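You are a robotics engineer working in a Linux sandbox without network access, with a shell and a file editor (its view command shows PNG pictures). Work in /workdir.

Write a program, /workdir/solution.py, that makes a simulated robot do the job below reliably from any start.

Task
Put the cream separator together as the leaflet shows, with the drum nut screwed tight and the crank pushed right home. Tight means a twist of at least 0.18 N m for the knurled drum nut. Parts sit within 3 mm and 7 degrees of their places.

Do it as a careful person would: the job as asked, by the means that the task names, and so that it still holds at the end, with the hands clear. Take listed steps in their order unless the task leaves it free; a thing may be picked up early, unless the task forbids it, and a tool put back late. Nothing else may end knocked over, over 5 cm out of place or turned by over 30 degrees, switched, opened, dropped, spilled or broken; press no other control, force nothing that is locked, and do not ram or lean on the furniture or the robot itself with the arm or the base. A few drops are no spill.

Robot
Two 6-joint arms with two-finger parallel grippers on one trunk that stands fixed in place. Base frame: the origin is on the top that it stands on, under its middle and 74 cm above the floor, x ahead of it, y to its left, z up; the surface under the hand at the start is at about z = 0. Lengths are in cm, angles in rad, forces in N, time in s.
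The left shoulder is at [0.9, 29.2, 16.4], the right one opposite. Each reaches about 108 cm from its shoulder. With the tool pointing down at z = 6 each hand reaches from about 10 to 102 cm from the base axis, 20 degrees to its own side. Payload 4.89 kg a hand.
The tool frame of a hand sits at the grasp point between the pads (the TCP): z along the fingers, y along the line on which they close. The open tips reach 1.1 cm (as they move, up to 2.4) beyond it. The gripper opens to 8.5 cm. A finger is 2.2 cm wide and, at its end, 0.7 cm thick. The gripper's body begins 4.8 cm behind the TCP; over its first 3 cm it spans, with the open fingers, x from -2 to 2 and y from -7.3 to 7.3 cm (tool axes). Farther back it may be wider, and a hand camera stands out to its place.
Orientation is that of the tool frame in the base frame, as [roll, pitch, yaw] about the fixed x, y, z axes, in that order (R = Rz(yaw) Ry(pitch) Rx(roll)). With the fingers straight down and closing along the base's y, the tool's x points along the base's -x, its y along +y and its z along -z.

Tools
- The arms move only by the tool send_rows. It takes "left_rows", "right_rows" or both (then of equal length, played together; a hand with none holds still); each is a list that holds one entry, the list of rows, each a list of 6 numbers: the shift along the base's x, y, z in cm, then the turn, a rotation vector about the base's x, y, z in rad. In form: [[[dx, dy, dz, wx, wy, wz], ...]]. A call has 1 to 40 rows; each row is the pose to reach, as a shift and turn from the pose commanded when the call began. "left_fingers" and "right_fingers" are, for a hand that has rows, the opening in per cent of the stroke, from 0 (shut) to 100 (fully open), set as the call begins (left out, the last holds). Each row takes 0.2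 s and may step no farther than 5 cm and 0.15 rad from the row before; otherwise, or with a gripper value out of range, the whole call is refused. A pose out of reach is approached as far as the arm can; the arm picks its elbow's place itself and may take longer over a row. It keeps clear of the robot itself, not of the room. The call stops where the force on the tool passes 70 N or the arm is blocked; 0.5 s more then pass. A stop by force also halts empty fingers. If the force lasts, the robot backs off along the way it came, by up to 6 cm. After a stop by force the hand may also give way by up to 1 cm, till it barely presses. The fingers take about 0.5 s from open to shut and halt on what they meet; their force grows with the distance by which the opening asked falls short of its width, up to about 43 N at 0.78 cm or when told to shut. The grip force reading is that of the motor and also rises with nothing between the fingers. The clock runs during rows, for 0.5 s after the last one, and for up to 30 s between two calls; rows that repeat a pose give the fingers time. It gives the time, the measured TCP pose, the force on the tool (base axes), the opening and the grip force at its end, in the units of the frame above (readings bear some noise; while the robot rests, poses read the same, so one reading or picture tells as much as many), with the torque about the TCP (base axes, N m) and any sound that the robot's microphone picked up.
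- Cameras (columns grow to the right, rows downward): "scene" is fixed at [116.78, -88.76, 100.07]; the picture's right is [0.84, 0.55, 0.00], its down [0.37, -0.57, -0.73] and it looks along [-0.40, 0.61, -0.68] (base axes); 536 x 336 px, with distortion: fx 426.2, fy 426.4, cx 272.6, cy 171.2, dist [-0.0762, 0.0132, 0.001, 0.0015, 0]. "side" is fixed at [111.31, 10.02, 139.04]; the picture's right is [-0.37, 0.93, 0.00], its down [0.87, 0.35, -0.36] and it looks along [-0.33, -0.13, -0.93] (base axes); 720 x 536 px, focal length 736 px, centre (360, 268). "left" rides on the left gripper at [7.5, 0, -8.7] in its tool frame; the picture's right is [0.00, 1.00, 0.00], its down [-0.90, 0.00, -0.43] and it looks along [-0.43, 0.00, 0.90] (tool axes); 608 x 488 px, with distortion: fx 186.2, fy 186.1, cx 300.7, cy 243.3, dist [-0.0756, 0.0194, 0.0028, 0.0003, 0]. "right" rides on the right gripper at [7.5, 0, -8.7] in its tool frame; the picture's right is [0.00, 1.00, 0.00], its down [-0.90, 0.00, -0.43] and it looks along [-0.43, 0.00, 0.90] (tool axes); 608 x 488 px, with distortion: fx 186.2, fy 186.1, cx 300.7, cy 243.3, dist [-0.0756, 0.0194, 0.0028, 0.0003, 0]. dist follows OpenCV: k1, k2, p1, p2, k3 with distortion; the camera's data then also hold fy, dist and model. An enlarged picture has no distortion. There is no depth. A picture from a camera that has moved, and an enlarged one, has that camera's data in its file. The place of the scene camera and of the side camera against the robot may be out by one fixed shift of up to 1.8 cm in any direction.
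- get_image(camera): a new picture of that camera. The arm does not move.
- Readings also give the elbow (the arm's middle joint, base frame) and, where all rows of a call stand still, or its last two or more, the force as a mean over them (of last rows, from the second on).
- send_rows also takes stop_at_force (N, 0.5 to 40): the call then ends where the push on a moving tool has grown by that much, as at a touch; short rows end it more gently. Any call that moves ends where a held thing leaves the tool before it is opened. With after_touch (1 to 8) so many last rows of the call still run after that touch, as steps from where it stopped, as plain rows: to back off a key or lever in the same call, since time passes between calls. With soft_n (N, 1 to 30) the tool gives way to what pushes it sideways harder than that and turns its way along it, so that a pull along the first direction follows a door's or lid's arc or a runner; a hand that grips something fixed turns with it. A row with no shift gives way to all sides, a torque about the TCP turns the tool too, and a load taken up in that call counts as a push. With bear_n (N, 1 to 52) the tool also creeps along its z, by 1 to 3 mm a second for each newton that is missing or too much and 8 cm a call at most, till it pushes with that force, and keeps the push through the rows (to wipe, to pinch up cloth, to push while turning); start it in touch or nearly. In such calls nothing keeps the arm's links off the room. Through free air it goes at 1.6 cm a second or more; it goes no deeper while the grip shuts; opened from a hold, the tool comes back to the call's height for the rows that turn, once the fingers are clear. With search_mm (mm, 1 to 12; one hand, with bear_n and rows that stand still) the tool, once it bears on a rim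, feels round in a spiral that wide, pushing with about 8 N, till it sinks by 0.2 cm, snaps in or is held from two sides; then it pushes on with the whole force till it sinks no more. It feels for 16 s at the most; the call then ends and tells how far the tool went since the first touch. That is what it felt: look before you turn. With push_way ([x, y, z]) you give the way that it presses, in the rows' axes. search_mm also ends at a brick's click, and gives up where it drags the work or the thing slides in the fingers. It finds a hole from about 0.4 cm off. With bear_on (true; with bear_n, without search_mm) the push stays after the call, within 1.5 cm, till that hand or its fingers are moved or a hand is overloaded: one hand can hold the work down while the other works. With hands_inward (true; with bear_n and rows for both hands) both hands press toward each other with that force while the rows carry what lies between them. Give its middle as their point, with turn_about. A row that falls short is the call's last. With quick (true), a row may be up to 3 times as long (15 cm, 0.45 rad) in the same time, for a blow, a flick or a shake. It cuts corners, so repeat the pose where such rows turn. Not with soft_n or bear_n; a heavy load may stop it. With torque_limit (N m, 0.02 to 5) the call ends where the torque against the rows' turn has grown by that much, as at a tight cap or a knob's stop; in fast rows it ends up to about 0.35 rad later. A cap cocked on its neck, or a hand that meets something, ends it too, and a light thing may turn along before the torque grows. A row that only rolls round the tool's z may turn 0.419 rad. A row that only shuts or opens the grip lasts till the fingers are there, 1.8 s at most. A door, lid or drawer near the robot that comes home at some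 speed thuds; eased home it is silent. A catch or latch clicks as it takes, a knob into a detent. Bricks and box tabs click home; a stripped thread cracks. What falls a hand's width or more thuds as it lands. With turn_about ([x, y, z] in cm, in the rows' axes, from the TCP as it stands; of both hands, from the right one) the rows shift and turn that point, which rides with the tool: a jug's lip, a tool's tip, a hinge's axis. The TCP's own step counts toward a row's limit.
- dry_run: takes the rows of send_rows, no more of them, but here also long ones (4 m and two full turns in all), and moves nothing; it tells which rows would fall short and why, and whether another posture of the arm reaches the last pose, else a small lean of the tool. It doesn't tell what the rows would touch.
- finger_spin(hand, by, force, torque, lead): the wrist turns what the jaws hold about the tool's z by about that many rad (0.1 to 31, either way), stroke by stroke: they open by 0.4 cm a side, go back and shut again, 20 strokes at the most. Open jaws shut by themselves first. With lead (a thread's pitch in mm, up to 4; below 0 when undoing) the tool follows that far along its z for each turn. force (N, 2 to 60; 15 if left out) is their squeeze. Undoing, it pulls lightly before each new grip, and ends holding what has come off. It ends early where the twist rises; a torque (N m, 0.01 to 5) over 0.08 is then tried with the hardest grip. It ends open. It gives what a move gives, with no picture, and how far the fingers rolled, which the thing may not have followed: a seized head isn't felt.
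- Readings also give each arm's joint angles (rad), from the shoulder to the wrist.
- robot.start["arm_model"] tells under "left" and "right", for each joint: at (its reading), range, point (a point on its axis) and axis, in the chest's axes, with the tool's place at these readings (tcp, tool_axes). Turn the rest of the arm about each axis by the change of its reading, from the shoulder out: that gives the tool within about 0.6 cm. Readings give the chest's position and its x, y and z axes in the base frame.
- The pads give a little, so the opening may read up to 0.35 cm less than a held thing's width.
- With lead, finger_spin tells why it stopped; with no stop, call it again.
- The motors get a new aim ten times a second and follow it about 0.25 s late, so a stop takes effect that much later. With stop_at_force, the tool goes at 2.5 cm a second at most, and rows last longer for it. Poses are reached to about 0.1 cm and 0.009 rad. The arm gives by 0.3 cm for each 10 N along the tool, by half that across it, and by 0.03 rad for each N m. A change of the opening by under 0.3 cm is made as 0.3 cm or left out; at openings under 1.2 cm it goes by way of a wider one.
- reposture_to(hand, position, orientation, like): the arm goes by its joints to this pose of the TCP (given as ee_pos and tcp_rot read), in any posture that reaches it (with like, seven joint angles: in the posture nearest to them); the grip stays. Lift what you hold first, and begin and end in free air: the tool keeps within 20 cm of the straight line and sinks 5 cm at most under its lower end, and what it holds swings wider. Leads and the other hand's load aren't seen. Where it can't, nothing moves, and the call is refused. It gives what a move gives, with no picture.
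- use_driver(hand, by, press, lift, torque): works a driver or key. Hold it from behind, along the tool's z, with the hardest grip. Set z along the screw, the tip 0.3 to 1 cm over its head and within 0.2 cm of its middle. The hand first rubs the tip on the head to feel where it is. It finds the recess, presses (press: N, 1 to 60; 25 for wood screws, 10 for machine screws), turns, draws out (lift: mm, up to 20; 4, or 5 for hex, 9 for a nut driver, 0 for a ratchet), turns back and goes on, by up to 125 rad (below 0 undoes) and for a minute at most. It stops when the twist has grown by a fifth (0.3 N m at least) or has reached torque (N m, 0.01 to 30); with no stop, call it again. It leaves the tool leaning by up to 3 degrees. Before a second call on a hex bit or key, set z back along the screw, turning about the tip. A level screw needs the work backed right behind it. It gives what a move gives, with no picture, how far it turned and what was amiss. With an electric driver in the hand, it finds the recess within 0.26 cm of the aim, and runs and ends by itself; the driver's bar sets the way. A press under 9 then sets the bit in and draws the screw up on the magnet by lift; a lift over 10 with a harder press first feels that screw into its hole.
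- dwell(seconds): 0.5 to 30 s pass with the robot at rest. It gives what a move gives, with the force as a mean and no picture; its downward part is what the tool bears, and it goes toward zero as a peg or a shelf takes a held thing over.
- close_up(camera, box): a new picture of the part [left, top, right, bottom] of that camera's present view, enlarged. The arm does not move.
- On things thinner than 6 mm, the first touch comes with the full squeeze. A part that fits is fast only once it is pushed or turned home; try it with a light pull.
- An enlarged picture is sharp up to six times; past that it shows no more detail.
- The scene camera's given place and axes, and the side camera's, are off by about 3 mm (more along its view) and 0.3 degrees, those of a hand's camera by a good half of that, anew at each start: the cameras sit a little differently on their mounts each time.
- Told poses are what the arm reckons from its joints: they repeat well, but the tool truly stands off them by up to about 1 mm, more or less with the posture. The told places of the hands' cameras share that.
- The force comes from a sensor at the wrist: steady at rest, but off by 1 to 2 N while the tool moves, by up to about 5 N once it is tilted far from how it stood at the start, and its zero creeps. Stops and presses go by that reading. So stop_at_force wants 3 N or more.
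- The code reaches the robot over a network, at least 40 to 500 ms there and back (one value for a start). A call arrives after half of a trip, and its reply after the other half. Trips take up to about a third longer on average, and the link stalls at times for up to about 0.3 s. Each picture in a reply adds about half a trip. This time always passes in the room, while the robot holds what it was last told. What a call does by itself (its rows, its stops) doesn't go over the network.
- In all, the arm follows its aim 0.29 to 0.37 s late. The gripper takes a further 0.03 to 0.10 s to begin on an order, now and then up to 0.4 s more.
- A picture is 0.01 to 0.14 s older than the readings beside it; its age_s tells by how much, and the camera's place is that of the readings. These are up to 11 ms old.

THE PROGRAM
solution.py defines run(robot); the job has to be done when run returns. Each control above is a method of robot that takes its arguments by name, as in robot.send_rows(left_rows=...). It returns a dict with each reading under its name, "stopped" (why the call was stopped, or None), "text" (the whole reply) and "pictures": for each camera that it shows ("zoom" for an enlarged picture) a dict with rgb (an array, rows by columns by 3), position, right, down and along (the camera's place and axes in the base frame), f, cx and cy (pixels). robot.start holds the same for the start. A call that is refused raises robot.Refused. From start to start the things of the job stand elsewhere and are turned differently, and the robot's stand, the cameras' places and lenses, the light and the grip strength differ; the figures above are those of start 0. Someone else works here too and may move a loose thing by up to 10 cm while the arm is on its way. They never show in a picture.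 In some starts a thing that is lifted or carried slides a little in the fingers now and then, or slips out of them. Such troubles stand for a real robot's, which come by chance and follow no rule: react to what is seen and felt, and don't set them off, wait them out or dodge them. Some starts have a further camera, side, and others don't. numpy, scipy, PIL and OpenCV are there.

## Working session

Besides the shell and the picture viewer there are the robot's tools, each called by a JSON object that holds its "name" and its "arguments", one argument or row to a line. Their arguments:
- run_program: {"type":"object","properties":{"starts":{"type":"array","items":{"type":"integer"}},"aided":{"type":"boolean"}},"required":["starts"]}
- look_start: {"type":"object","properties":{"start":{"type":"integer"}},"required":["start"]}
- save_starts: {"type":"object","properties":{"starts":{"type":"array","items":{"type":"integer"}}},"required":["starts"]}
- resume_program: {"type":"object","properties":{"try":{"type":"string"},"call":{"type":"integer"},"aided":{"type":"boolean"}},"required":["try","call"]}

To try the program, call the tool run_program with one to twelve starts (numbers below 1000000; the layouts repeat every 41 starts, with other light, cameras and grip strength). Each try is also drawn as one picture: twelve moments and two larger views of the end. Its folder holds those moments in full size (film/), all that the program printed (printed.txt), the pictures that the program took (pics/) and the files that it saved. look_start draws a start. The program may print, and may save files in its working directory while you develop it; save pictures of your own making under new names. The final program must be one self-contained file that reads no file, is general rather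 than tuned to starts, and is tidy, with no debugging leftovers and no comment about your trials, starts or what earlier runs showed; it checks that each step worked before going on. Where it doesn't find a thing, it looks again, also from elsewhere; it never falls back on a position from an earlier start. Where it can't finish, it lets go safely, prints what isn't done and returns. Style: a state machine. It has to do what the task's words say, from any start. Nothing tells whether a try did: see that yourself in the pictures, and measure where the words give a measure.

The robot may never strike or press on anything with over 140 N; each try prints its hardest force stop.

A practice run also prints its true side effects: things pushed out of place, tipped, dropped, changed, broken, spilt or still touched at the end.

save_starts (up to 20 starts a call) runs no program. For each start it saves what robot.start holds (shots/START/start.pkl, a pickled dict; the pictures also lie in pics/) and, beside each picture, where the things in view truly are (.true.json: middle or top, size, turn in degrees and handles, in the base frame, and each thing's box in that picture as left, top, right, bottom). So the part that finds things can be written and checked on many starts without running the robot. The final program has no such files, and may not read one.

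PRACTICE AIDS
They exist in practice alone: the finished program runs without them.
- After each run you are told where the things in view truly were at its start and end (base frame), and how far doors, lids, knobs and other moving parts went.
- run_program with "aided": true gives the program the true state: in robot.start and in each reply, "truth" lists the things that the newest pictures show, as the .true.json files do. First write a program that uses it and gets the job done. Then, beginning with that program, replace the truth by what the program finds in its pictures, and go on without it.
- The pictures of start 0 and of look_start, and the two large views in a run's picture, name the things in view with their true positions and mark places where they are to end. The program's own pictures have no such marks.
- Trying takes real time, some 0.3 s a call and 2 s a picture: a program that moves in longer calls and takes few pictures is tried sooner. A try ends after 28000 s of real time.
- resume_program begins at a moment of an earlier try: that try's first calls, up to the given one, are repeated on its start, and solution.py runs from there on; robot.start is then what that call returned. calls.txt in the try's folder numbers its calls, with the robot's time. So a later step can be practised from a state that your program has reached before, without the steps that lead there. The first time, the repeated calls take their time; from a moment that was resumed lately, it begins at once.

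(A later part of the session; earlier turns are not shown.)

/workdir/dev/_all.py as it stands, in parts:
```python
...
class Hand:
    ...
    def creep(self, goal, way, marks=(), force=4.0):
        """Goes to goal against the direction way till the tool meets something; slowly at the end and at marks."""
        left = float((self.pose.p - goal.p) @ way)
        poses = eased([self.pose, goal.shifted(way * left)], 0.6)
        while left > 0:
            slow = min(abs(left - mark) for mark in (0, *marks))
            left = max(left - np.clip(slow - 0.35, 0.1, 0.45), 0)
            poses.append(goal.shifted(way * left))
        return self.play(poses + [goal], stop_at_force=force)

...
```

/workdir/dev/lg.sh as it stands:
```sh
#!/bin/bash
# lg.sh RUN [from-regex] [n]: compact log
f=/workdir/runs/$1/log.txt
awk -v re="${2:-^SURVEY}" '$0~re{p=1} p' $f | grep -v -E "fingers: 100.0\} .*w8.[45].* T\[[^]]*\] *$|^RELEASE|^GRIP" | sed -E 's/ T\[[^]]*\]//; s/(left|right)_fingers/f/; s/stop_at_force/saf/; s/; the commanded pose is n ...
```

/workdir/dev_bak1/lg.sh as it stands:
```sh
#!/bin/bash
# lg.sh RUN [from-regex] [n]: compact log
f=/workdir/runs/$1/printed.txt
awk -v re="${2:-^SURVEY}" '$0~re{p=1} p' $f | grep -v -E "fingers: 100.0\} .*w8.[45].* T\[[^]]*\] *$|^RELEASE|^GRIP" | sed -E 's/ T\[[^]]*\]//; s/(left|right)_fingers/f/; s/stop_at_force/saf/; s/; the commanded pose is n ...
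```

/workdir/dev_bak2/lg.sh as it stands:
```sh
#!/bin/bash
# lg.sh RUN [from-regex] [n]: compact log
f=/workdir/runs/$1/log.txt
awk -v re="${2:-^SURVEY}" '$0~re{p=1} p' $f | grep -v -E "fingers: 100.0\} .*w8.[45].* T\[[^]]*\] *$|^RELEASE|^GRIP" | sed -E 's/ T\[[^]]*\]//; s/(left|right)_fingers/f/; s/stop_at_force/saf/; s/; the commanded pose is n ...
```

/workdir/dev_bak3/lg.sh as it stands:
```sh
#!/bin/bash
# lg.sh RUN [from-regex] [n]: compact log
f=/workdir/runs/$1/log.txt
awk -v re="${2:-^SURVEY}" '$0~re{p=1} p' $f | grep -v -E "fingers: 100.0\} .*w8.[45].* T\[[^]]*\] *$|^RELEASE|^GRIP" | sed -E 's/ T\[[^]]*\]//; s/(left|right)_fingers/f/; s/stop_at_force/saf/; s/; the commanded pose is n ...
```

View /tmp/b.png

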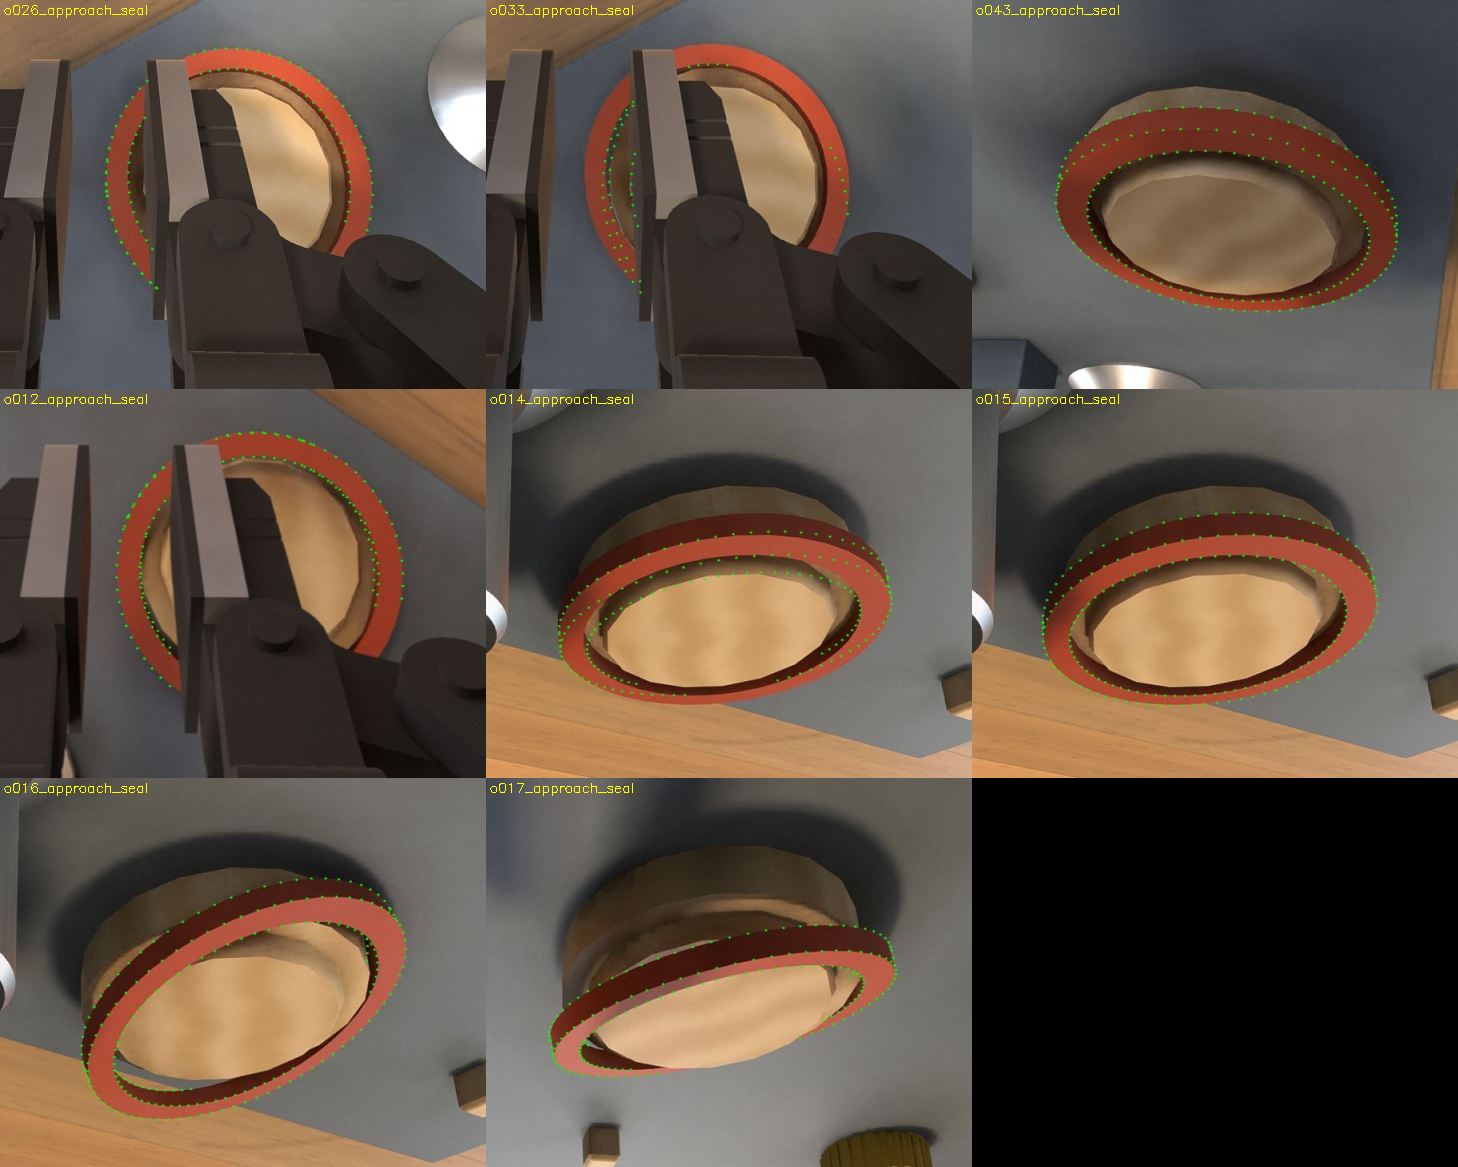

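```bash
cd /workdir/dev; W=175 ./lg.sh 037_start7 "^CHOOSE steel" 400 | grep -v "fit machine" | grep -v -E "^ c[0-9]+  \{f: (100.0|15.29)\}" | head -24; grep -h "fit steel spout" ../runs/037_start{0,3,13,20,28,31}/log.txt | sed -E 's/ d\[[^]]*\]//' | head -34 | awk '{printf "%s %s z%s %s; ", $4,$5,$9,$11}'; cd ../runs;  python3 ../dev/ut.py /tmp/b.png 3 0.8 $(ls 037_start7/o*steel*.jpg | head -5) $(ls 037_start3/o*approach_steel*.jpg | head -1)
```

```text
CHOOSE steel spout right t=702 c273
 plan left cost 0.87 lean 1 [72.14,38.53,7.37] j [-0.1,0.5,1.6,2.2,1.6,2.0] cpu 0.9
APPROACH steel spout left t=708 c274
 fit steel spout s0.56 n505 d[0.18,-0.14,0.08] -> [72.34,38.46,1.05] y82 t0.1  #121
 fit steel spout s0.30 n504 d[0.03,-0.06,0.02] -> [72.32,38.47,0.82] y83 t0.0  #122
 fit steel spout s0.31 n997 d[-0.09,0.02,-0.09] -> [72.25,38.47,0.96] y81 t0.6  #123
steel spout: it isn't where it was
 plan left cost 0.87 lean 1 [72.14,38.53,7.37] j [-0.1,0.5,1.6,2.2,1.6,2.0] cpu 0.6
HUNT steel spout left t=716 c278
 locate L1 steel spout cpu23: [72.25,38.55,0.93] y82 t0.5 0.47 ; [72.02,38.23,5.91] y82 t171.0 0.39 ; [73.4,38.44,0.98] y77 t12.7 0.36 
 fit steel spout s0.29 n1518 d[0.01,-0.03,-0.02] -> [72.26,38.53,0.91] y81 t0.9  #124
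 fit steel spout s0.30 n1516 d[0.0,0.0,0.0] -> [72.26,38.53,0.91] y81 t0.9  #125
 fit steel spout s0.23 n1106 d[0.25,-0.14,0.18] -> [72.27,38.09,6.1] y82 t172.6  #126
 fit steel spout s0.21 n1227 d[0.0,0.0,0.0] -> [72.27,38.09,6.1] y82 t172.6  #127
 fit steel spout s0.28 n1508 d[-1.13,0.07,-0.06] -> [72.27,38.52,0.92] y72 t0.8  #128
 fit steel spout s0.28 n1524 d[0.0,0.0,0.0] -> [72.27,38.52,0.92] y72 t0.8  #129
CHOOSE steel spout left t=785 c302
 plan left cost 0.87 lean 1 [72.14,38.53,7.37] j [-0.1,0.5,1.6,2.2,1.6,2.0] cpu 0.0
SEARCH steel spout left t=785 c302
 locate L2 steel spout cpu50: [72.12,38.6,1.01] y81 t0.8 0.41 ; [42.53,54.94,14.03] y90 t91.2 0.29 ; [72.41,38.75,6.19] y72 t169.1 0.29 
 fit steel spout s0.29 n1502 d[0.12,-0.07,-0.11] -> [72.25,38.53,0.9] y81 t0.9  #130
 fit steel spout s0.29 n1523 d[0.0,0.0,0.0] -> [72.25,38.53,0.9] y81 t0.9  #131
 fit steel spout s0.11 n1086 d[-0.01,-0.13,0.13] -> [42.51,54.81,14.16] y90 t90.7  #132
 fit steel spout s0.11 n1125 d[0.0,0.0,0.0] -> [42.51,54.81,14.16] y90 t90.7  #133
s0.62 n502 z0.9] t0.3; s0.59 n492 z0.87] t0.0; s0.48 n769 z16.83] t0.1; s0.48 n769 z16.82] t0.1; s0.48 n768 z16.83] t0.1; s0.48 n769 z16.83] t0.1; s0.20 n791 z15.86] t6.4; s0.14 n732 z16.82] t14.3; s0.19 n826 z16.4] t8.8; s0.49 n694 z5.87] t0.3; s0.49 n694 z5.87] t0.3; s0.49 n697 z5.87] t0.3; s0.68 n513 z1.02] t0.1; s0.56 n513 z0.96] t0.0; s0.44 n971 z0.95] t0.4; s0.53 n765 z16.81] t0.2; s0.44 n724 z5.91] t0.3; s0.47 n724 z5.96] t0.2; s0.51 n726 z6.0] t0.1; s0.65 n491 z0.98] t0.0; s0.60 n489 z0.94] t0.0; s0.52 n747 z16.87] t0.2; s0.44 n738 z5.91] t0.2; s0.45 n739 z5.92] t0.2; s0.48 n745 z5.97] t0.1; s0.59 n501 z0.97] t0.1; s0.54 n503 z0.93] t0.0; s0.40 n776 z16.83] t0.3; s0.40 n776 z16.83] t0.3; s0.37 n776 z16.84] t0.3; s0.40 n776 z16.83] t0.3; s0.15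 n844 z15.77] t2.7; s0.12 n751 z16.71] t16.2; s0.14 n805 z16.59] t17.1; 
```

View /tmp/b.png

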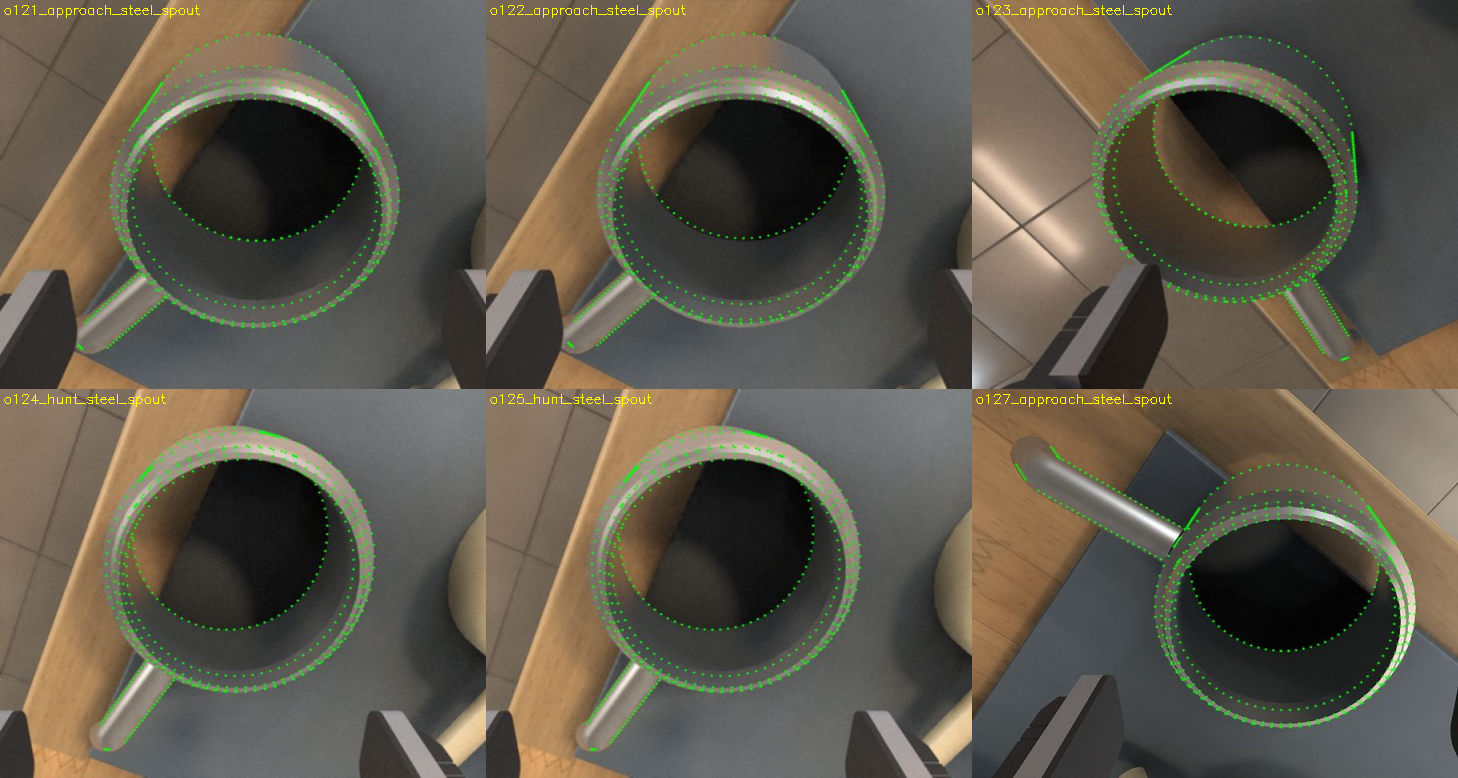

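```bash
cd /workdir/runs; cat > ../dev/t_tab.py <<'E'
import re,sys,glob,collections,numpy as np
D=collections.defaultdict(list)
for f in sorted(glob.glob('/workdir/runs/%s_*/log.txt'%sys.argv[1])):
    state=None;k=0
    for l in open(f):
        m=re.match(r'([A-Z_]+) ',l)
        if m: state=m.group(1);k=0
        m=re.match(r'\s+fit (.*) s([\d.]+) n(\d+) d\[.*?\] -> \[(.*?)\] y(\S+) t(\S+)',l)
        if m and m.group(1)!='machine':
            if k==0 and state in('APPROACH','CHECK','AIM'): D[m.group(1),state].append((float(m.group(2)),float(m.group(4).split(',')[2]),float(m.group(6))))
            k+=1
for p in dict.fromkeys(k[0] for k in D):
    s='%-14s'%p
    for st in('APPROACH','AIM','CHECK'):
        a=np.array(D[p,st])
        if len(a): s+=' | %s n%d s%.2f(%.2f)'%(st[:3],len(a),np.median(a[:,0]),np.quantile(a[:,0],0.1))+(' z%.2f±%.2f'%(np.median(a[:,1]),np.median(abs(a[:,1]-np.median(a[:,1])))) if st!='AIM' else '')
    print(s)
E
python3 ../dev/t_tab.py 037; for s in 3 13 20 28 31; do echo "== $s"; grep -E "^[a-z]" 037_start$s/log.txt | tr '\n' ';' | cut -c1-900; echo; done
```

```text
drum bottom    | APP n17 s0.61(0.46) z0.79±0.76 | CHE n10 s0.55(0.51) z5.76±0.02
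stand          | AIM n10 s0.42(0.40)
seal           | APP n45 s0.36(0.29) z1.69±0.03 | AIM n11 s0.67(0.50) | CHE n8 s0.68(0.65) z7.61±0.02
distributor    | APP n8 s0.63(0.59) z0.78±0.03 | AIM n9 s0.56(0.52) | CHE n8 s0.50(0.47) z7.97±0.04
cone disc      | APP n59 s0.72(0.66) z1.70±0.07 | AIM n55 s0.62(0.57) | CHE n54 s0.57(0.52) z9.58±0.95
brass cone     | APP n10 s0.57(0.48) z-0.03±0.07 | AIM n8 s0.56(0.51) | CHE n8 s0.52(0.50) z11.54±0.04
hood           | APP n8 s0.76(0.72) z0.81±0.05 | AIM n8 s0.57(0.48) | CHE n8 s0.69(0.62) z7.99±0.05
drum nut       | APP n29 s0.62(0.55) z14.48±0.06 | AIM n8 s0.62(0.58) | CHE n26 s0.52(0.47) z14.40±0.02
steel spout    | APP n7 s0.62(0.55) z0.98±0.04 | AIM n6 s0.45(0.38) | CHE n6 s0.44(0.38) z5.83±0.08
cream spout    | APP n6 s0.74(0.71) z1.04±0.05 | AIM n6 s0.60(0.52) | CHE n6 s0.51(0.46) z10.94±0.04
float chamber  | APP n6 s0.62(0.58) z0.62±0.14 | AIM n6 s0.54(0.47) | CHE n6 s0.47(0.44) z16.18±0.05
float          | APP n8 s0.60(0.49) z0.85±0.04 | AIM n5 s0.50(0.44) | CHE n5 s0.46(0.45) z17.17±0.06
tank           | APP n5 s0.55(0.49) z0.56±0.05 | AIM n5 s0.32(0.26) | CHE n5 s0.32(0.27) z18.78±0.11
stopper        | APP n7 s0.63(0.57) z1.10±0.12 | AIM n5 s0.50(0.43) | CHE n5 s0.45(0.39) z19.64±0.02
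crank          | APP n23 s0.60(0.52) z1.52±0.29 | AIM n8 s0.49(0.44) | CHE n9 s0.40(0.13) z7.48±0.06
== 3
seal: the fingers missed it;seal: it isn't where it was;crank: put down to be taken anew;crank: it doesn't sit in its place;

== 13
crank: put down to be taken anew;crank: put down to be taken anew;

== 20
drum bottom: put down to be taken anew;drum bottom: put down to be taken anew;cone disc: it has left the fingers;cone disc: it isn't in its place;cone disc: it has left the fingers;stopper: there is no room to take it;stopper: put down to be taken anew;stopper: there is no room to take it;stopper: there is no room to take it;stopper: it has left the fingers;crank: it has left the fingers;crank: put down to be taken anew;crank: put down to be taken anew;crank: it isn't in its place;crank: it has left the fingers;crank: it isn't in its place;crank: put down to be taken anew;crank: the fingers missed it;crank: it isn't where it was;crank: it isn't in its place;crank: put down to be taken anew;

== 28
drum bottom: put down to be taken anew;distributor: it doesn't go on;stopper: there is no room to take it;

== 31
drum bottom: the fingers missed it;drum bottom: put down to be taken anew;cone disc: it has left the fingers;stopper: there is no room to take it;crank: it has left the fingers;crank: put down to be taken anew;crank: it has left the fingers;crank: put down to be taken anew;
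```

```bash
cd /workdir/dev; W=165 ./lg.sh 037_start20 "^CHOOSE stopper" 900 | grep -v "fit machine" | grep -v -E "^ c[0-9]+  \{f: [0-9.]+\} -> .*[0-9]\]  $|onlook|^ plan|n[0-9]+ d\[0.0,0.0,0.0\]" | sed -E 's/ d\[[^]]*\]//; s/ #[0-9]+//' | head -150
```

```text
CHOOSE stopper left t=1181 c434
DRAG stopper left t=1181 c434
 c437  {saf: 3.0} -> [51.94,-38.55,3.91] w0.00 F[0.0,0.0,1.0]  
 c438  {bear_n: 4.0,soft_n: 8.0} -> [51.88,-34.61,3.18] w0.00 F[0.1,-2.2,3.2]  
stopper: there is no room to take it
HUNT stopper right t=1205 c439
 locate L3 stopper cpu17: [55.86,-39.65,0.61] y-98 t87.5 0.38 err [0.0,0.1,-0.1] t84; [55.67,-39.66,0.36] y-2 t45.6 0.31 err [0.9,0.1,2.1] t84; [48.54,-37.85,1.27] y
 fit stopper s0.40 n526 -> [55.89,-39.72,0.4] y-100 t84.5 err [0.1,0.11,-0.14] t84
CHOOSE stopper right t=1250 c451
APPROACH stopper right t=1250 c451
 fit stopper s0.52 n165 -> [56.11,-39.67,0.18] y-100 t85.7 err [0.31,0.19,-0.44] t84
 fit stopper s0.49 n348 -> [55.87,-39.7,0.41] y-100 t84.1 err [0.08,0.11,-0.1] t84
 c457  {saf: 4.0} -> [51.94,-39.96,2.95] w1.76 F[1.0,-1.0,-0.6]  
CARRY stopper right t=1278 c459
SET_DOWN stopper right t=1278 c459
 fit stopper s0.60 n159 -> [52.47,-28.19,3.41] y0 t91.5 err [-0.01,0.36,-0.28] t90
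 c462  {saf: 3.0} -> [52.58,-32.71,3.53] w1.01 F[0.6,-0.7,0.5] load [52.54,-28.3,1.0] y-0 t90.1 
 c463  {f: 21.18} -> [52.58,-32.7,3.53] w1.87 F[0.7,-0.6,0.1] load [52.54,-28.29,1.0] y-0 t90.1 
stopper: put down to be taken anew
CHOOSE stopper right t=1293 c464
DRAG stopper right t=1293 c464
 c466  {saf: 3.0} -> [52.07,-31.36,4.23] w0.00 F[0.0,-0.1,0.9]  
 c467  {bear_n: 4.0,soft_n: 8.0} -> [48.7,-29.33,4.22] w0.00 F[1.3,-0.7,2.8]  
stopper: there is no room to take it
HUNT stopper right t=1310 c468
 locate L4 stopper cpu17: [49.08,-26.59,1.1] y178 t88.3 0.47 err [-0.0,0.1,-0.2] t89; [49.11,-32.89,1.3] y-179 t94.9 0.36 err [-0.1,1.3,-0.4] t89; [50.51,-34.06,1.06
 fit stopper s0.44 n508 -> [49.11,-26.56,1.21] y-180 t89.2 err [0.02,0.09,-0.14] t89
CHOOSE stopper right t=1355 c480
DRAG stopper right t=1355 c480
 c482  {saf: 3.0} -> [49.56,-29.59,4.23] w0.00 F[0.2,-0.2,1.7]  
 c483  {bear_n: 4.0,soft_n: 8.0} -> [53.03,-27.66,4.23] w0.00 F[-0.8,-1.3,2.9]  
stopper: there is no room to take it
HUNT stopper right t=1371 c484
 locate L5 stopper cpu16: [52.42,-24.82,1.08] y178 t88.0 0.47 err [0.1,0.1,-0.2] t89; [52.38,-31.35,1.18] y180 t90.2 0.35 err [0.1,1.1,-0.2] t89; [52.66,-24.76,0.58]
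 fit stopper s0.43 n473 -> [52.4,-24.78,1.27] y-180 t90.0 err [0.12,0.17,-0.13] t89
CHOOSE stopper right t=1415 c496
APPROACH stopper right t=1415 c496
 fit stopper s0.69 n143 -> [52.39,-24.62,1.16] y-180 t90.6 err [0.09,0.33,-0.28] t89
 fit stopper s0.59 n245 -> [52.4,-24.8,1.31] y180 t89.0 err [0.08,0.15,-0.03] t89
 c502  {saf: 4.0} -> [52.38,-32.63,3.42] w4.19 F[1.0,-2.0,-1.4]  
 c504  {} -> [52.37,-32.58,5.86] w0.00 F[0.5,-1.7,-1.7] load [52.38,-24.76,3.8] y180 t89.0 stopped in row 6 (right hand): the held thing left the tool
 c505  {f: 0.0} -> [52.37,-32.58,5.86] w0.00 F[0.6,-1.6,-2.0] load [52.38,-24.76,3.8] y180 t89.0 
 c506  {f: 49.41} -> [52.37,-32.57,5.85] w4.19 F[0.6,-1.6,-2.0] load [52.38,-24.75,3.79] y180 t89.0 
 LOST at [52.4,-28.5,3.9] stand [54.6,4.0]
stopper: it has left the fingers
HUNT stopper right t=1443 c507
 locate L6 stopper cpu16: [52.45,-24.87,1.15] y1 t89.4 0.46 err [0.0,0.1,-0.2] t89; [52.64,-25.99,5.33] y-1 t129.6 0.29 err [0.1,-0.2,1.5] t89; [52.29,-38.6,0.98] y1
 fit stopper s0.46 n508 -> [52.46,-24.77,1.24] y1 t90.0 err [0.05,0.18,-0.16] t89
CHOOSE stopper right t=1485 c519
APPROACH stopper right t=1485 c519
 fit stopper s0.63 n131 -> [52.48,-24.62,1.2] y1 t89.9 err [0.03,0.33,-0.19] t89
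 fit stopper s0.50 n269 -> [52.5,-24.81,1.39] y0 t90.5 err [0.02,0.14,-0.04] t89
 c525  {saf: 4.0} -> [52.58,-32.64,3.41] w4.19 F[0.7,-1.7,-1.2]  
CARRY stopper right t=1507 c527
AIM stopper right t=1515 c528
 fit stopper s0.50 n202 -> [54.41,4.1,22.82] y89 t0.3 err [-0.07,0.09,-0.03] t1
INSERT stopper right t=1515 c531
 c532  {saf: 4.0} -> [52.74,4.15,27.42] w3.40 F[0.7,-2.0,-0.2] load [54.68,4.1,19.73] y90 t0.2 
 c533  {bear_n: 5.0} -> [52.7,4.15,27.41] w3.40 F[0.1,-2.4,4.2] load [54.69,4.11,19.73] y90 t0.5 
 c534  {f: 49.41} -> [52.69,4.16,27.41] w4.19 F[0.5,-2.0,-1.0] load [54.68,4.12,19.73] y90 t0.5 
CHECK stopper right t=1527 c535
 fit stopper s0.38 n215 -> [54.68,4.12,19.71] y90 t2.5 err [-0.07,0.08,-0.05] t0
 fit stopper s0.43 n217 -> [54.68,4.13,19.83] y90 t2.1 err [-0.09,0.08,0.08] t0
 fit stopper s0.32 n228 -> [54.76,4.06,20.49] y89 t1.6 err [-0.19,0.16,0.74] t0
CHOOSE crank right t=1527 c537
APPROACH crank right t=1527 c537
 fit crank s0.60 n279 -> [55.47,-11.65,1.66] y90 t90.9 err [0.05,0.14,-0.13] t90
 fit crank s0.56 n550 -> [55.43,-11.72,1.75] y90 t90.3 err [0.03,0.09,-0.06] t90
 c543  {saf: 4.0} -> [50.44,-7.21,3.69] w3.01 F[0.2,-1.1,-0.3]  
CARRY crank right t=1576 c545
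SET_DOWN crank right t=1576 c545
 c546  {} -> [42.37,-11.57,5.9] w0.00 F[0.7,-0.7,-0.5] load [47.41,-16.02,3.93] y90 t89.7 stopped in row 6 (right hand): the held thing left the tool
 c547  {f: 0.0} -> [42.38,-11.57,5.89] w0.00 F[1.0,-0.7,-0.5] load [47.42,-16.02,3.92] y90 t89.9 
 c548  {f: 35.29} -> [42.38,-11.57,5.88] w3.01 F[1.0,-0.6,-0.5] load [47.42,-16.02,3.91] y90 t89.9 
 LOST at [44.9,-12.7,3.9] stand [54.7,4.1]
crank: it has left the fingers
HUNT crank right t=1594 c549
 locate L7 crank cpu103: [51.47,-13.01,1.39] y95 t91.2 0.47 err [0.0,0.1,-0.3] t90; [50.68,-13.07,3.94] y95 t56.8 0.34 err [-0.4,0.1,0.8] t90; [46.39,-9.49,1.47] y-8
 fit crank s0.52 n890 -> [51.47,-13.0,1.73] y94 t90.8 err [0.03,0.1,-0.07] t90
CHOOSE crank right t=1654 c561
APPROACH crank right t=1654 c561
 fit crank s0.55 n281 -> [51.49,-12.93,1.63] y95 t91.6 err [0.04,0.16,-0.14] t90
 fit crank s0.49 n540 -> [51.47,-12.98,1.75] y94 t90.4 err [0.03,0.12,-0.06] t90
 c567  {saf: 4.0} -> [46.16,-8.94,3.31] w3.01 F[0.3,-0.1,0.1]  
CARRY crank right t=1692 c569
SET_DOWN crank right t=1692 c569
 fit crank s0.57 n290 -> [41.69,-15.27,3.79] y0 t90.4 err [0.07,0.05,-0.16] t89
 c572  {saf: 3.0} -> [46.04,-10.28,3.33] w1.96 F[0.3,-0.5,0.5] load [41.67,-15.31,1.7] y0 t89.7 
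 c573  {f: 35.29} -> [46.04,-10.28,3.33] w2.95 F[0.0,-0.4,0.2] load [41.67,-15.31,1.7] y0 t89.7 
crank: put down to be taken anew
CHOOSE crank right t=1712 c574
APPROACH crank right t=1712 c574
 fit crank s0.48 n315 -> [41.5,-15.24,1.71] y-0 t90.5 err [0.0,0.06,-0.06] t90
 fit crank s0.44 n628 -> [41.55,-15.23,1.76] y-0 t90.0 err [0.05,0.07,0.01] t90
 c580  {saf: 4.0} -> [47.83,-10.2,3.59] w2.95 F[-0.5,0.5,1.6]  
CARRY crank right t=1744 c582
SET_DOWN crank right t=1744 c582
 fit crank s0.60 n324 -> [43.24,-9.88,3.29] y-65 t72.0 err [-0.03,0.04,-0.05] t72
 c585  {saf: 3.0} -> [48.17,-14.84,5.63] w2.00 F[-1.0,1.4,2.4] load [43.21,-9.98,1.16] y-60 t72.5 
 c586  {f: 35.29} -> [48.17,-14.83,5.63] w3.01 F[-0.8,1.4,2.1] load [43.21,-9.97,1.16] y-60 t72.5 
crank: put down to be taken anew
CHOOSE crank right t=1763 c587
APPROACH crank left t=1770 c588
 fit crank s0.61 n244 -> [43.16,-10.2,0.98] y-58 t72.8 err [-0.02,-0.09,-0.1] t72
 fit crank s0.57 n496 -> [43.13,-10.16,1.03] y-57 t72.4 err [-0.04,-0.07,-0.08] t72
 c594  {saf: 4.0} -> [43.22,-10.16,4.01] w3.11 F[-0.4,-0.9,0.6]  
CARRY crank left t=1793 c596
AIM crank left t=1804 c598
 fit crank s0.49 n229 -> [54.69,16.34,7.54] y90 t0.5 err [0.01,-0.03,-0.03] t0
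 fit crank s0.48 n229 -> [54.7,16.34,7.52] y90 t0.6 err [0.01,-0.04,-0.04] t0
 fit crank s0.49 n229 -> [54.69,16.35,7.55] y90 t0.5 err [0.01,-0.03,-0.03] t0
 fit crank s0.48 n234 -> [54.69,16.34,7.53] y90 t0.7 err [0.01,-0.03,-0.03] t0
 fit crank s0.15 n210 -> [54.62,16.53,5.94] y89 t2.1 err [-0.06,0.22,-1.54] t0
 fit crank s0.16 n144 -> [54.66,16.33,7.34] y90 t28.2 err [-0.07,-1.65,-1.52] t0
 fit crank s0.21 n204 -> [54.62,17.03,6.57] y89 t26.6 err [-0.12,1.4,0.71] t0
INSERT crank left t=1804 c601
 c602  {saf: 4.0} -> [54.79,16.89,8.2] w2.00 F[0.6,1.7,-0.3] load [54.78,13.93,7.45] y90 t0.2 
 c603  {f: 35.29} -> [54.79,16.89,8.19] w3.04 F[-0.3,1.3,-0.3] load [54.78,13.93,7.44] y90 t0.2 
PUSH_HOME crank left t=1814 c604
 c606  {saf: 4.0} -> [54.84,17.59,8.84] w0.00 F[-1.2,0.5,-0.2]  
 c607  {bear_n: 10.0} -> [54.82,17.54,8.85] w0.00 F[-1.2,8.2,2.4]  
CHECK crank left t=1827 c608
 fit crank s0.13 n223 -> [54.81,12.7,7.48] y89 t2.9 err [0.2,-2.38,0.21] t2
 fit crank s0.10 n239 -> [54.8,13.68,7.43] y90 t1.5 err [0.07,-1.4,0.16] t2
 fit crank s0.12 n240 -> [54.78,13.97,7.41] y90 t0.9 err [0.04,-1.13,0.12] t2
INSPECT crank left t=1827 c610
 fit crank s0.05 n446 -> [54.66,12.56,7.44] y90 t1.6 err [-2.82,-2.1,3.87] t90
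 fit crank s0.04 n583 -> [54.64,13.84,7.42] y90 t0.4 err [-2.84,-0.77,3.91] t90
 fit crank s0.07 n606 -> [54.68,13.9,7.46] y90 t4.1 err [-2.74,-0.56,4.16] t90
 fit crank s0.07 n474 -> [53.77,12.72,7.39] y77 t2.4 err [-3.1,-1.91,3.93] t90
 fit crank s0.12 n522 -> [54.02,14.36,6.9] y71 t8.3 err [-2.6,-0.1,3.76] t90
 fit crank s0.06 n518 -> [54.23,14.92,7.31] y77 t5.2 err [-2.64,0.02,3.52] t90
 fit crank s0.09 n598 -> [54.53,14.92,6.93] y89 t6.3 err [-2.71,0.51,3.72] t90
 fit crank s0.04 n629 -> [54.76,15.65,7.87] y95 t3.8 err [-2.85,1.05,4.38] t90
crank: it isn't in its place
HUNT crank left t=1841 c617
 locate L8 crank cpu133: [58.11,13.69,0.7] y62 t88.1 0.45 err [-0.1,-0.1,-0.2] t90; [56.27,13.98,4.37] y63 t46.6 0.28 err [-1.2,0.0,2.2] t90; [57.65,13.19,4.22] y63 
 fit crank s0.47 n864 -> [58.13,13.75,0.99] y63 t89.8 err [-0.08,-0.07,-0.03] t90
CHOOSE crank left t=1903 c629
APPROACH crank left t=1903 c629
 fit crank s0.55 n300 -> [58.13,13.75,1.05] y63 t90.6 err [-0.09,-0.08,0.01] t90
 fit crank s0.53 n610 -> [58.13,13.77,1.01] y63 t89.9 err [-0.08,-0.05,-0.01] t90
 c635  {saf: 4.0} -> [56.12,20.83,2.69] w3.01 F[-0.9,2.0,-0.6]  
CARRY crank left t=1928 c637
SET_DOWN crank left t=1928 c637
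 c638  {} -> [58.85,27.47,10.82] w0.00 F[-1.3,1.0,-0.1] load [60.9,27.33,3.57] y140 t135.2 stopped in row 19 (left hand): the held thing left the tool
 c639  {f: 0.0} -> [58.85,27.47,10.82] w0.00 F[-1.2,0.7,-0.2] load [60.9,27.31,3.57] y140 t135.3 
 c640  {f: 35.29} -> [58.85,27.48,10.81] w3.01 F[-1.2,0.7,-0.2] load [60.9,27.32,3.56] y140 t135.3 
 LOST at [58.8,27.3,7.1] stand [54.8,4.2]
crank: it has left the fingers
```

```bash
cd /workdir/dev; for s in 3 13 20 28 31; do echo "== $s"; awk '/^INSERT crank/{p=1;n=0} p{print; if(++n>13)p=0}' ../runs/037_start$s/log.txt | grep -v -E "fit machine|onlook" | grep -E "^    c|PUSH|fit crank" | sed -E 's/ d\[[^]]*\]//; s/ #[0-9]+//; s/, /,/g; s/^ +//; s/(left|right)_fingers/f/; s/stop_at_force/saf/; s/; the commanded pose is now.*//' | cut -c1-170 | awk '!/fit crank/{k=0;print} /fit crank/{if(k++==0)print}'; done; grep -A3 "^PUSH_HOME" ../runs/037_start3/log.txt | tail -4 | cut -c1-150; grep -n -i -E "sound|click" ../runs/037_*/log.txt | cut -c1-200 | head
```

```text
== 3
c439  {saf: 4.0} -> [61.2,15.79,5.79] w0.88 F[0.3,1.6,-1.8] T[-0.16,-0.08,-0.14] load [60.24,12.93,7.54] y24 t0.3 
c440  {bear_n: 8.0,search_mm: 3.0} -> [59.22,14.85,5.71] w0.88 F[5.4,4.1,-1.5] T[-0.21,-0.02,-0.1] load [58.35,11.98,7.49] y26 t1.2 the left tool went since the first tou
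c441  {f: 18.82} -> [59.4,14.98,5.74] w1.50 F[5.7,3.2,-1.9] T[-0.11,-0.08,-0.05] load [58.54,12.11,7.52] y26 t1.2 
PUSH_HOME crank left t=1180 c442
c443  {f: 0.0} -> [64.85,14.91,8.82] w0.00 F[-0.3,-0.5,-0.7] T[0.04,0.04,-0.01]  
c444  {saf: 4.0} -> [62.69,13.85,9.03] w0.00 F[0.5,-0.3,-1.1] T[0.08,0.08,-0.04]  
c445  {bear_n: 10.0} -> [62.56,13.88,9.0] w0.00 F[6.7,4.6,0.1] T[0.14,-0.07,-0.03]  
fit crank s0.39 n276 -> [58.31,12.12,7.53] y25 t1.0 err [-0.03,-0.12,0.08] t2
== 13
c419  {saf: 4.0} -> [43.92,22.89,8.89] w2.00 F[1.1,-3.0,-1.0] T[0.16,-0.1,0.1] load [43.85,20.56,7.42] y90 t0.2 the right upper arm leant on something,up to 18 N
c420  {bear_n: 8.0,search_mm: 3.0} -> [44.07,20.9,8.93] w2.00 F[-0.2,3.5,-0.9] T[0.11,-0.03,0.01] load [43.93,18.58,7.44] y89 t1.5 the right tool went since the first tou
c421  {f: 35.29} -> [44.06,20.89,8.93] w3.04 F[-1.0,-2.2,-0.4] T[0.24,-0.14,0.06] load [43.92,18.57,7.44] y89 t1.5 
PUSH_HOME crank right t=1161 c422
c423  {f: 0.0} -> [43.95,25.32,11.72] w0.00 F[-1.3,-2.0,-0.3] T[0.24,-0.18,0.04]  
c424  {f: 0.0} -> [43.87,25.43,9.46] w0.00 F[-1.5,-1.5,-0.5] T[0.17,-0.19,0.07]  
c425  {saf: 4.0} -> [43.85,22.7,9.46] w0.00 F[-0.8,0.8,-2.0] T[0.18,-0.11,0.02]  
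c426  {bear_n: 10.0} -> [43.84,22.62,9.46] w0.00 F[1.2,8.5,-1.1] T[0.48,-0.09,0.03]  
fit crank s0.56 n163 -> [43.83,18.52,7.57] y90 t2.0 err [-0.09,-0.04,0.08] t2
== 20
c602  {saf: 4.0} -> [54.79,16.89,8.2] w2.00 F[0.6,1.7,-0.3] T[-0.13,-0.02,0.06] load [54.78,13.93,7.45] y90 t0.2 
c603  {f: 35.29} -> [54.79,16.89,8.19] w3.04 F[-0.3,1.3,-0.3] T[-0.13,-0.03,0.08] load [54.78,13.93,7.44] y90 t0.2 
PUSH_HOME crank left t=1814 c604
c605  {f: 0.0} -> [54.75,20.38,8.86] w0.00 F[-1.4,0.5,0.0] T[-0.08,-0.14,0.13]  
c606  {saf: 4.0} -> [54.84,17.59,8.84] w0.00 F[-1.2,0.5,-0.2] T[-0.11,-0.1,0.07]  
c607  {bear_n: 10.0} -> [54.82,17.54,8.85] w0.00 F[-1.2,8.2,2.4] T[-0.01,-0.07,0.05]  
fit crank s0.13 n223 -> [54.81,12.7,7.48] y89 t2.9 err [0.2,-2.38,0.21] t2
c669  {saf: 4.0} -> [54.85,16.55,8.76] w2.00 F[-1.9,0.4,-0.9] T[-0.03,-0.12,0.14] load [54.79,14.01,7.42] y90 t0.3 
c670  {f: 35.29} -> [54.89,16.45,8.76] w3.04 F[-1.6,0.2,-0.3] T[-0.04,-0.13,0.14] load [54.83,13.91,7.42] y90 t0.3 
PUSH_HOME crank left t=2049 c671
c672  {f: 0.0} -> [54.74,20.31,8.72] w0.00 F[-0.9,-0.2,0.3] T[0.04,-0.1,0.12]  
c673  {saf: 4.0} -> [54.74,18.34,8.83] w0.00 F[-0.8,-0.2,0.3] T[-0.04,-0.17,0.13]  
c674  {bear_n: 10.0} -> [54.79,17.65,8.86] w0.00 F[-1.2,3.2,2.2] T[-0.05,-0.11,0.08]  
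fit crank s0.16 n219 -> [54.89,12.61,7.39] y88 t2.1 err [0.38,-2.86,0.01] t3
c748  {saf: 4.0} -> [54.83,16.56,8.87] w2.00 F[-0.5,0.8,0.1] T[-0.04,-0.03,0.07] load [54.74,14.0,7.46] y90 t0.4 
c749  {f: 35.29} -> [54.76,16.53,8.84] w3.04 F[-0.5,0.4,0.2] T[-0.02,-0.07,0.08] load [54.67,13.97,7.43] y90 t0.4 
PUSH_HOME crank left t=2307 c750
c751  {f: 0.0} -> [54.72,20.26,8.77] w0.00 F[-0.8,-0.1,0.3] T[0.04,-0.1,0.1]  
c752  {saf: 4.0} -> [54.8,18.58,8.81] w0.00 F[-0.9,-2.4,1.0] T[0.01,-0.07,0.04]  
c753  {bear_n: 10.0} -> [54.82,18.1,8.87] w0.00 F[-0.8,4.8,3.1] T[-0.02,-0.03,0.07]  
fit crank s0.13 n244 -> [54.92,13.02,7.41] y88 t1.6 err [0.29,-2.72,0.16] t4
c801  {saf: 4.0} -> [54.73,17.73,8.72] w2.00 F[0.4,0.5,-1.4] T[-0.08,-0.1,0.17] load [54.68,14.99,7.45] y90 t0.0 
c802  {bear_n: 8.0,search_mm: 3.0} -> [54.59,15.59,8.71] w2.00 F[-0.0,5.6,0.0] T[-0.05,-0.11,0.12] load [54.54,12.86,7.41] y90 t0.8 the left tool went since the first tou
c803  {f: 35.29} -> [54.59,15.59,8.71] w3.04 F[-0.8,0.4,-0.4] T[-0.07,-0.07,0.08] load [54.55,12.86,7.41] y90 t0.8 
PUSH_HOME crank left t=2477 c804
c805  {f: 0.0} -> [54.69,20.23,8.74] w0.00 F[-1.2,-0.4,-0.1] T[0.05,-0.15,0.12]  
c806  {saf: 4.0} -> [54.76,17.55,8.83] w0.00 F[-0.5,1.7,-0.1] T[0.14,-0.02,0.04]  
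c807  {bear_n: 10.0} -> [54.75,17.47,8.85] w0.00 F[-1.3,8.4,-0.1] T[0.24,-0.08,0.06]  
fit crank s0.55 n233 -> [54.53,12.88,7.39] y90 t1.2 err [-0.09,-0.08,-0.07] t2
== 28
c437  {saf: 4.0} -> [53.91,3.52,5.6] w0.88 F[1.8,-0.2,3.3] T[0.34,-0.06,-0.25] load [51.51,2.69,7.48] y-24 t0.3 hardest press of base,trunk or arm so far: 73 N
c438  {f: 18.82} -> [53.91,3.52,5.6] w1.60 F[1.7,0.2,3.2] T[0.35,-0.07,-0.25] load [51.51,2.69,7.48] y-24 t0.3 hardest press of base,trunk or arm so far: 73 N
c439  {} -> [55.72,7.62,7.84] w1.60 F[1.6,0.4,3.1] T[0.32,-0.08,-0.24]  hardest press of base,trunk or arm so far: 73 N
PUSH_HOME crank left t=1141 c439
c440  {f: 0.0} -> [57.17,0.59,9.46] w0.00 F[1.7,-0.1,-0.4] T[0.0,0.25,-0.03]  hardest press of base,trunk or arm so far: 73 N
c441  {saf: 4.0} -> [54.39,1.83,9.4] w0.00 F[3.7,-2.3,0.2] T[0.03,0.09,-0.02]  hardest press of base,trunk or arm so far: 73 N
c442  {bear_n: 10.0} -> [54.38,1.84,9.42] w0.00 F[7.5,-5.1,-1.0] T[-0.02,0.01,0.03]  hardest press of base,trunk or arm so far: 73 N
c443  {} -> [56.42,0.95,9.44] w0.00 F[0.9,-0.1,0.2] T[-0.01,0.12,-0.04]  hardest press of base,trunk or arm so far: 73 N
fit crank s0.50 n368 -> [50.65,3.13,7.54] y-26 t1.9 err [0.07,-0.04,0.05] t2
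== 31
c534  {saf: 4.0} -> [72.7,14.79,9.33] w2.00 F[-0.4,-0.3,0.3] T[0.05,-0.15,0.02] load [71.07,14.79,7.49] y1 t0.4 
c535  {bear_n: 8.0,search_mm: 3.0} -> [70.38,14.73,9.0] w2.00 F[3.4,-0.1,-1.1] T[0.0,-0.13,0.01] load [68.76,14.75,7.15] y1 t0.3 the left tool went since the first touch:
c536  {f: 35.29} -> [70.38,14.74,8.97] w2.99 F[-0.6,0.0,0.4] T[0.0,-0.13,0.0] load [68.76,14.76,7.12] y1 t0.3 
PUSH_HOME crank left t=1657 c537
c540  {f: 0.0} -> [75.62,13.39,9.09] w0.00 F[0.0,-0.7,-0.1] T[0.11,0.03,0.0]  
c541  {saf: 4.0} -> [72.97,13.43,9.06] w0.00 F[1.2,-0.8,-0.4] T[0.15,0.1,0.01]  
c542  {bear_n: 10.0} -> [72.95,13.41,9.08] w0.00 F[9.0,1.9,-1.7] T[0.18,-0.1,-0.2]  
fit crank s0.54 n429 -> [68.97,14.63,7.46] y0 t2.1 err [-0.02,0.05,-0.05] t2
PUSH_HOME crank left t=1211 c455
    c456  {left_fingers: 0.0} -> [64.94, 14.84, 8.89] w0.00 F[-0.4, -0.4, -0.9] T[0.03, 0.02, 0.0]  
    c457  {stop_at_force: 4.0} -> [62.6, 13.93, 8.94] w0.00 F[1.0, 0.7, -1.1] T[0.08, 0.0, 0.0]  
    c458  {bear_n: 10.0} -> [62.53, 13.92, 8.96] w0.00 F[7.2, 4.3, -0.7] T[0.14, -0.13, -0.04]  
```

```bash
cd /workdir/runs; grep -E "^(60[4-9]|610|67[2-7]|80[5-9]) " 037_start20/calls.txt | tr '\n' ';'; ls 037_start20/o*check_crank* | tr '\n' ' '; ls 037_start20/pics | grep -E "^(6[4-9][0-9]|7[0-4][0-9])_zoom.png" | tr '\n' ' '; head -c 600 037_start20/pics/$(ls 037_start20/pics | grep json | tail -1)
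```

```text
604 1814.5 s send_rows;605 1817.5 s send_rows;606 1821.9 s send_rows;607 1823.7 s send_rows;608 1826.9 s send_rows;609 1827.1 s close_up;610 1827.4 s close_up;672 2051.7 s send_rows;673 2055.4 s send_rows;674 2057.2 s send_rows;675 2060.4 s send_rows;676 2060.6 s close_up;677 2060.9 s close_up;805 2480.1 s send_rows;806 2484.7 s send_rows;807 2486.5 s send_rows;808 2489.7 s send_rows;809 2489.9 s close_up;037_start20/o284_check_crank.jpg 037_start20/o285_check_crank.jpg 037_start20/o286_check_crank.jpg 037_start20/o314_check_crank.jpg 037_start20/o315_check_crank.jpg 037_start20/o316_check_crank.jpg 037_start20/o349_check_crank.jpg 037_start20/o350_check_crank.jpg 037_start20/o351_check_crank.jpg 037_start20/o384_check_crank.jpg 037_start20/o385_check_crank.jpg 037_start20/o386_check_crank.jpg 640_zoom.png 646_zoom.png 648_zoom.png 655_zoom.png 656_zoom.png 657_zoom.png 666_zoom.png 667_zoom.png 669_zoom.png 671_zoom.png 673_zoom.png 674_zoom.png 676_zoom.png 678_zoom.png 680_zoom.png 682_zoom.png 684_zoom.png 686_zoom.png 688_zoom.png 690_zoom.png 701_zoom.png 703_zoom.png 705_zoom.png 707_zoom.png 709_zoom.png 711_zoom.png 714_zoom.png 716_zoom.png 725_zoom.png 726_zoom.png 727_zoom.png 735_zoom.png 736_zoom.png 738_zoom.png 740_zoom.png 742_zoom.png 743_zoom.png 745_zoom.png 747_zoom.png 749_zoom.png {"position": [99.73, -66.57, 71.97], "right": [0.8689, 0.495, 0.0], "down": [0.3238, -0.5683, -0.7564], "along": [-0.3744, 0.6572, -0.6541], "f": 1996.5, "cx": 250.8, "cy": 350.6, "age_s": 0.082}
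```

```bash
cd /workdir/runs/037_start20/pics; python3 /workdir/dev/ut.py /tmp/b.png 3 0.8 656_zoom.png 666_zoom.png 667_zoom.png 735_zoom.png $(ls *_zoom.png | tail -2)
```

```text
(no output)
```

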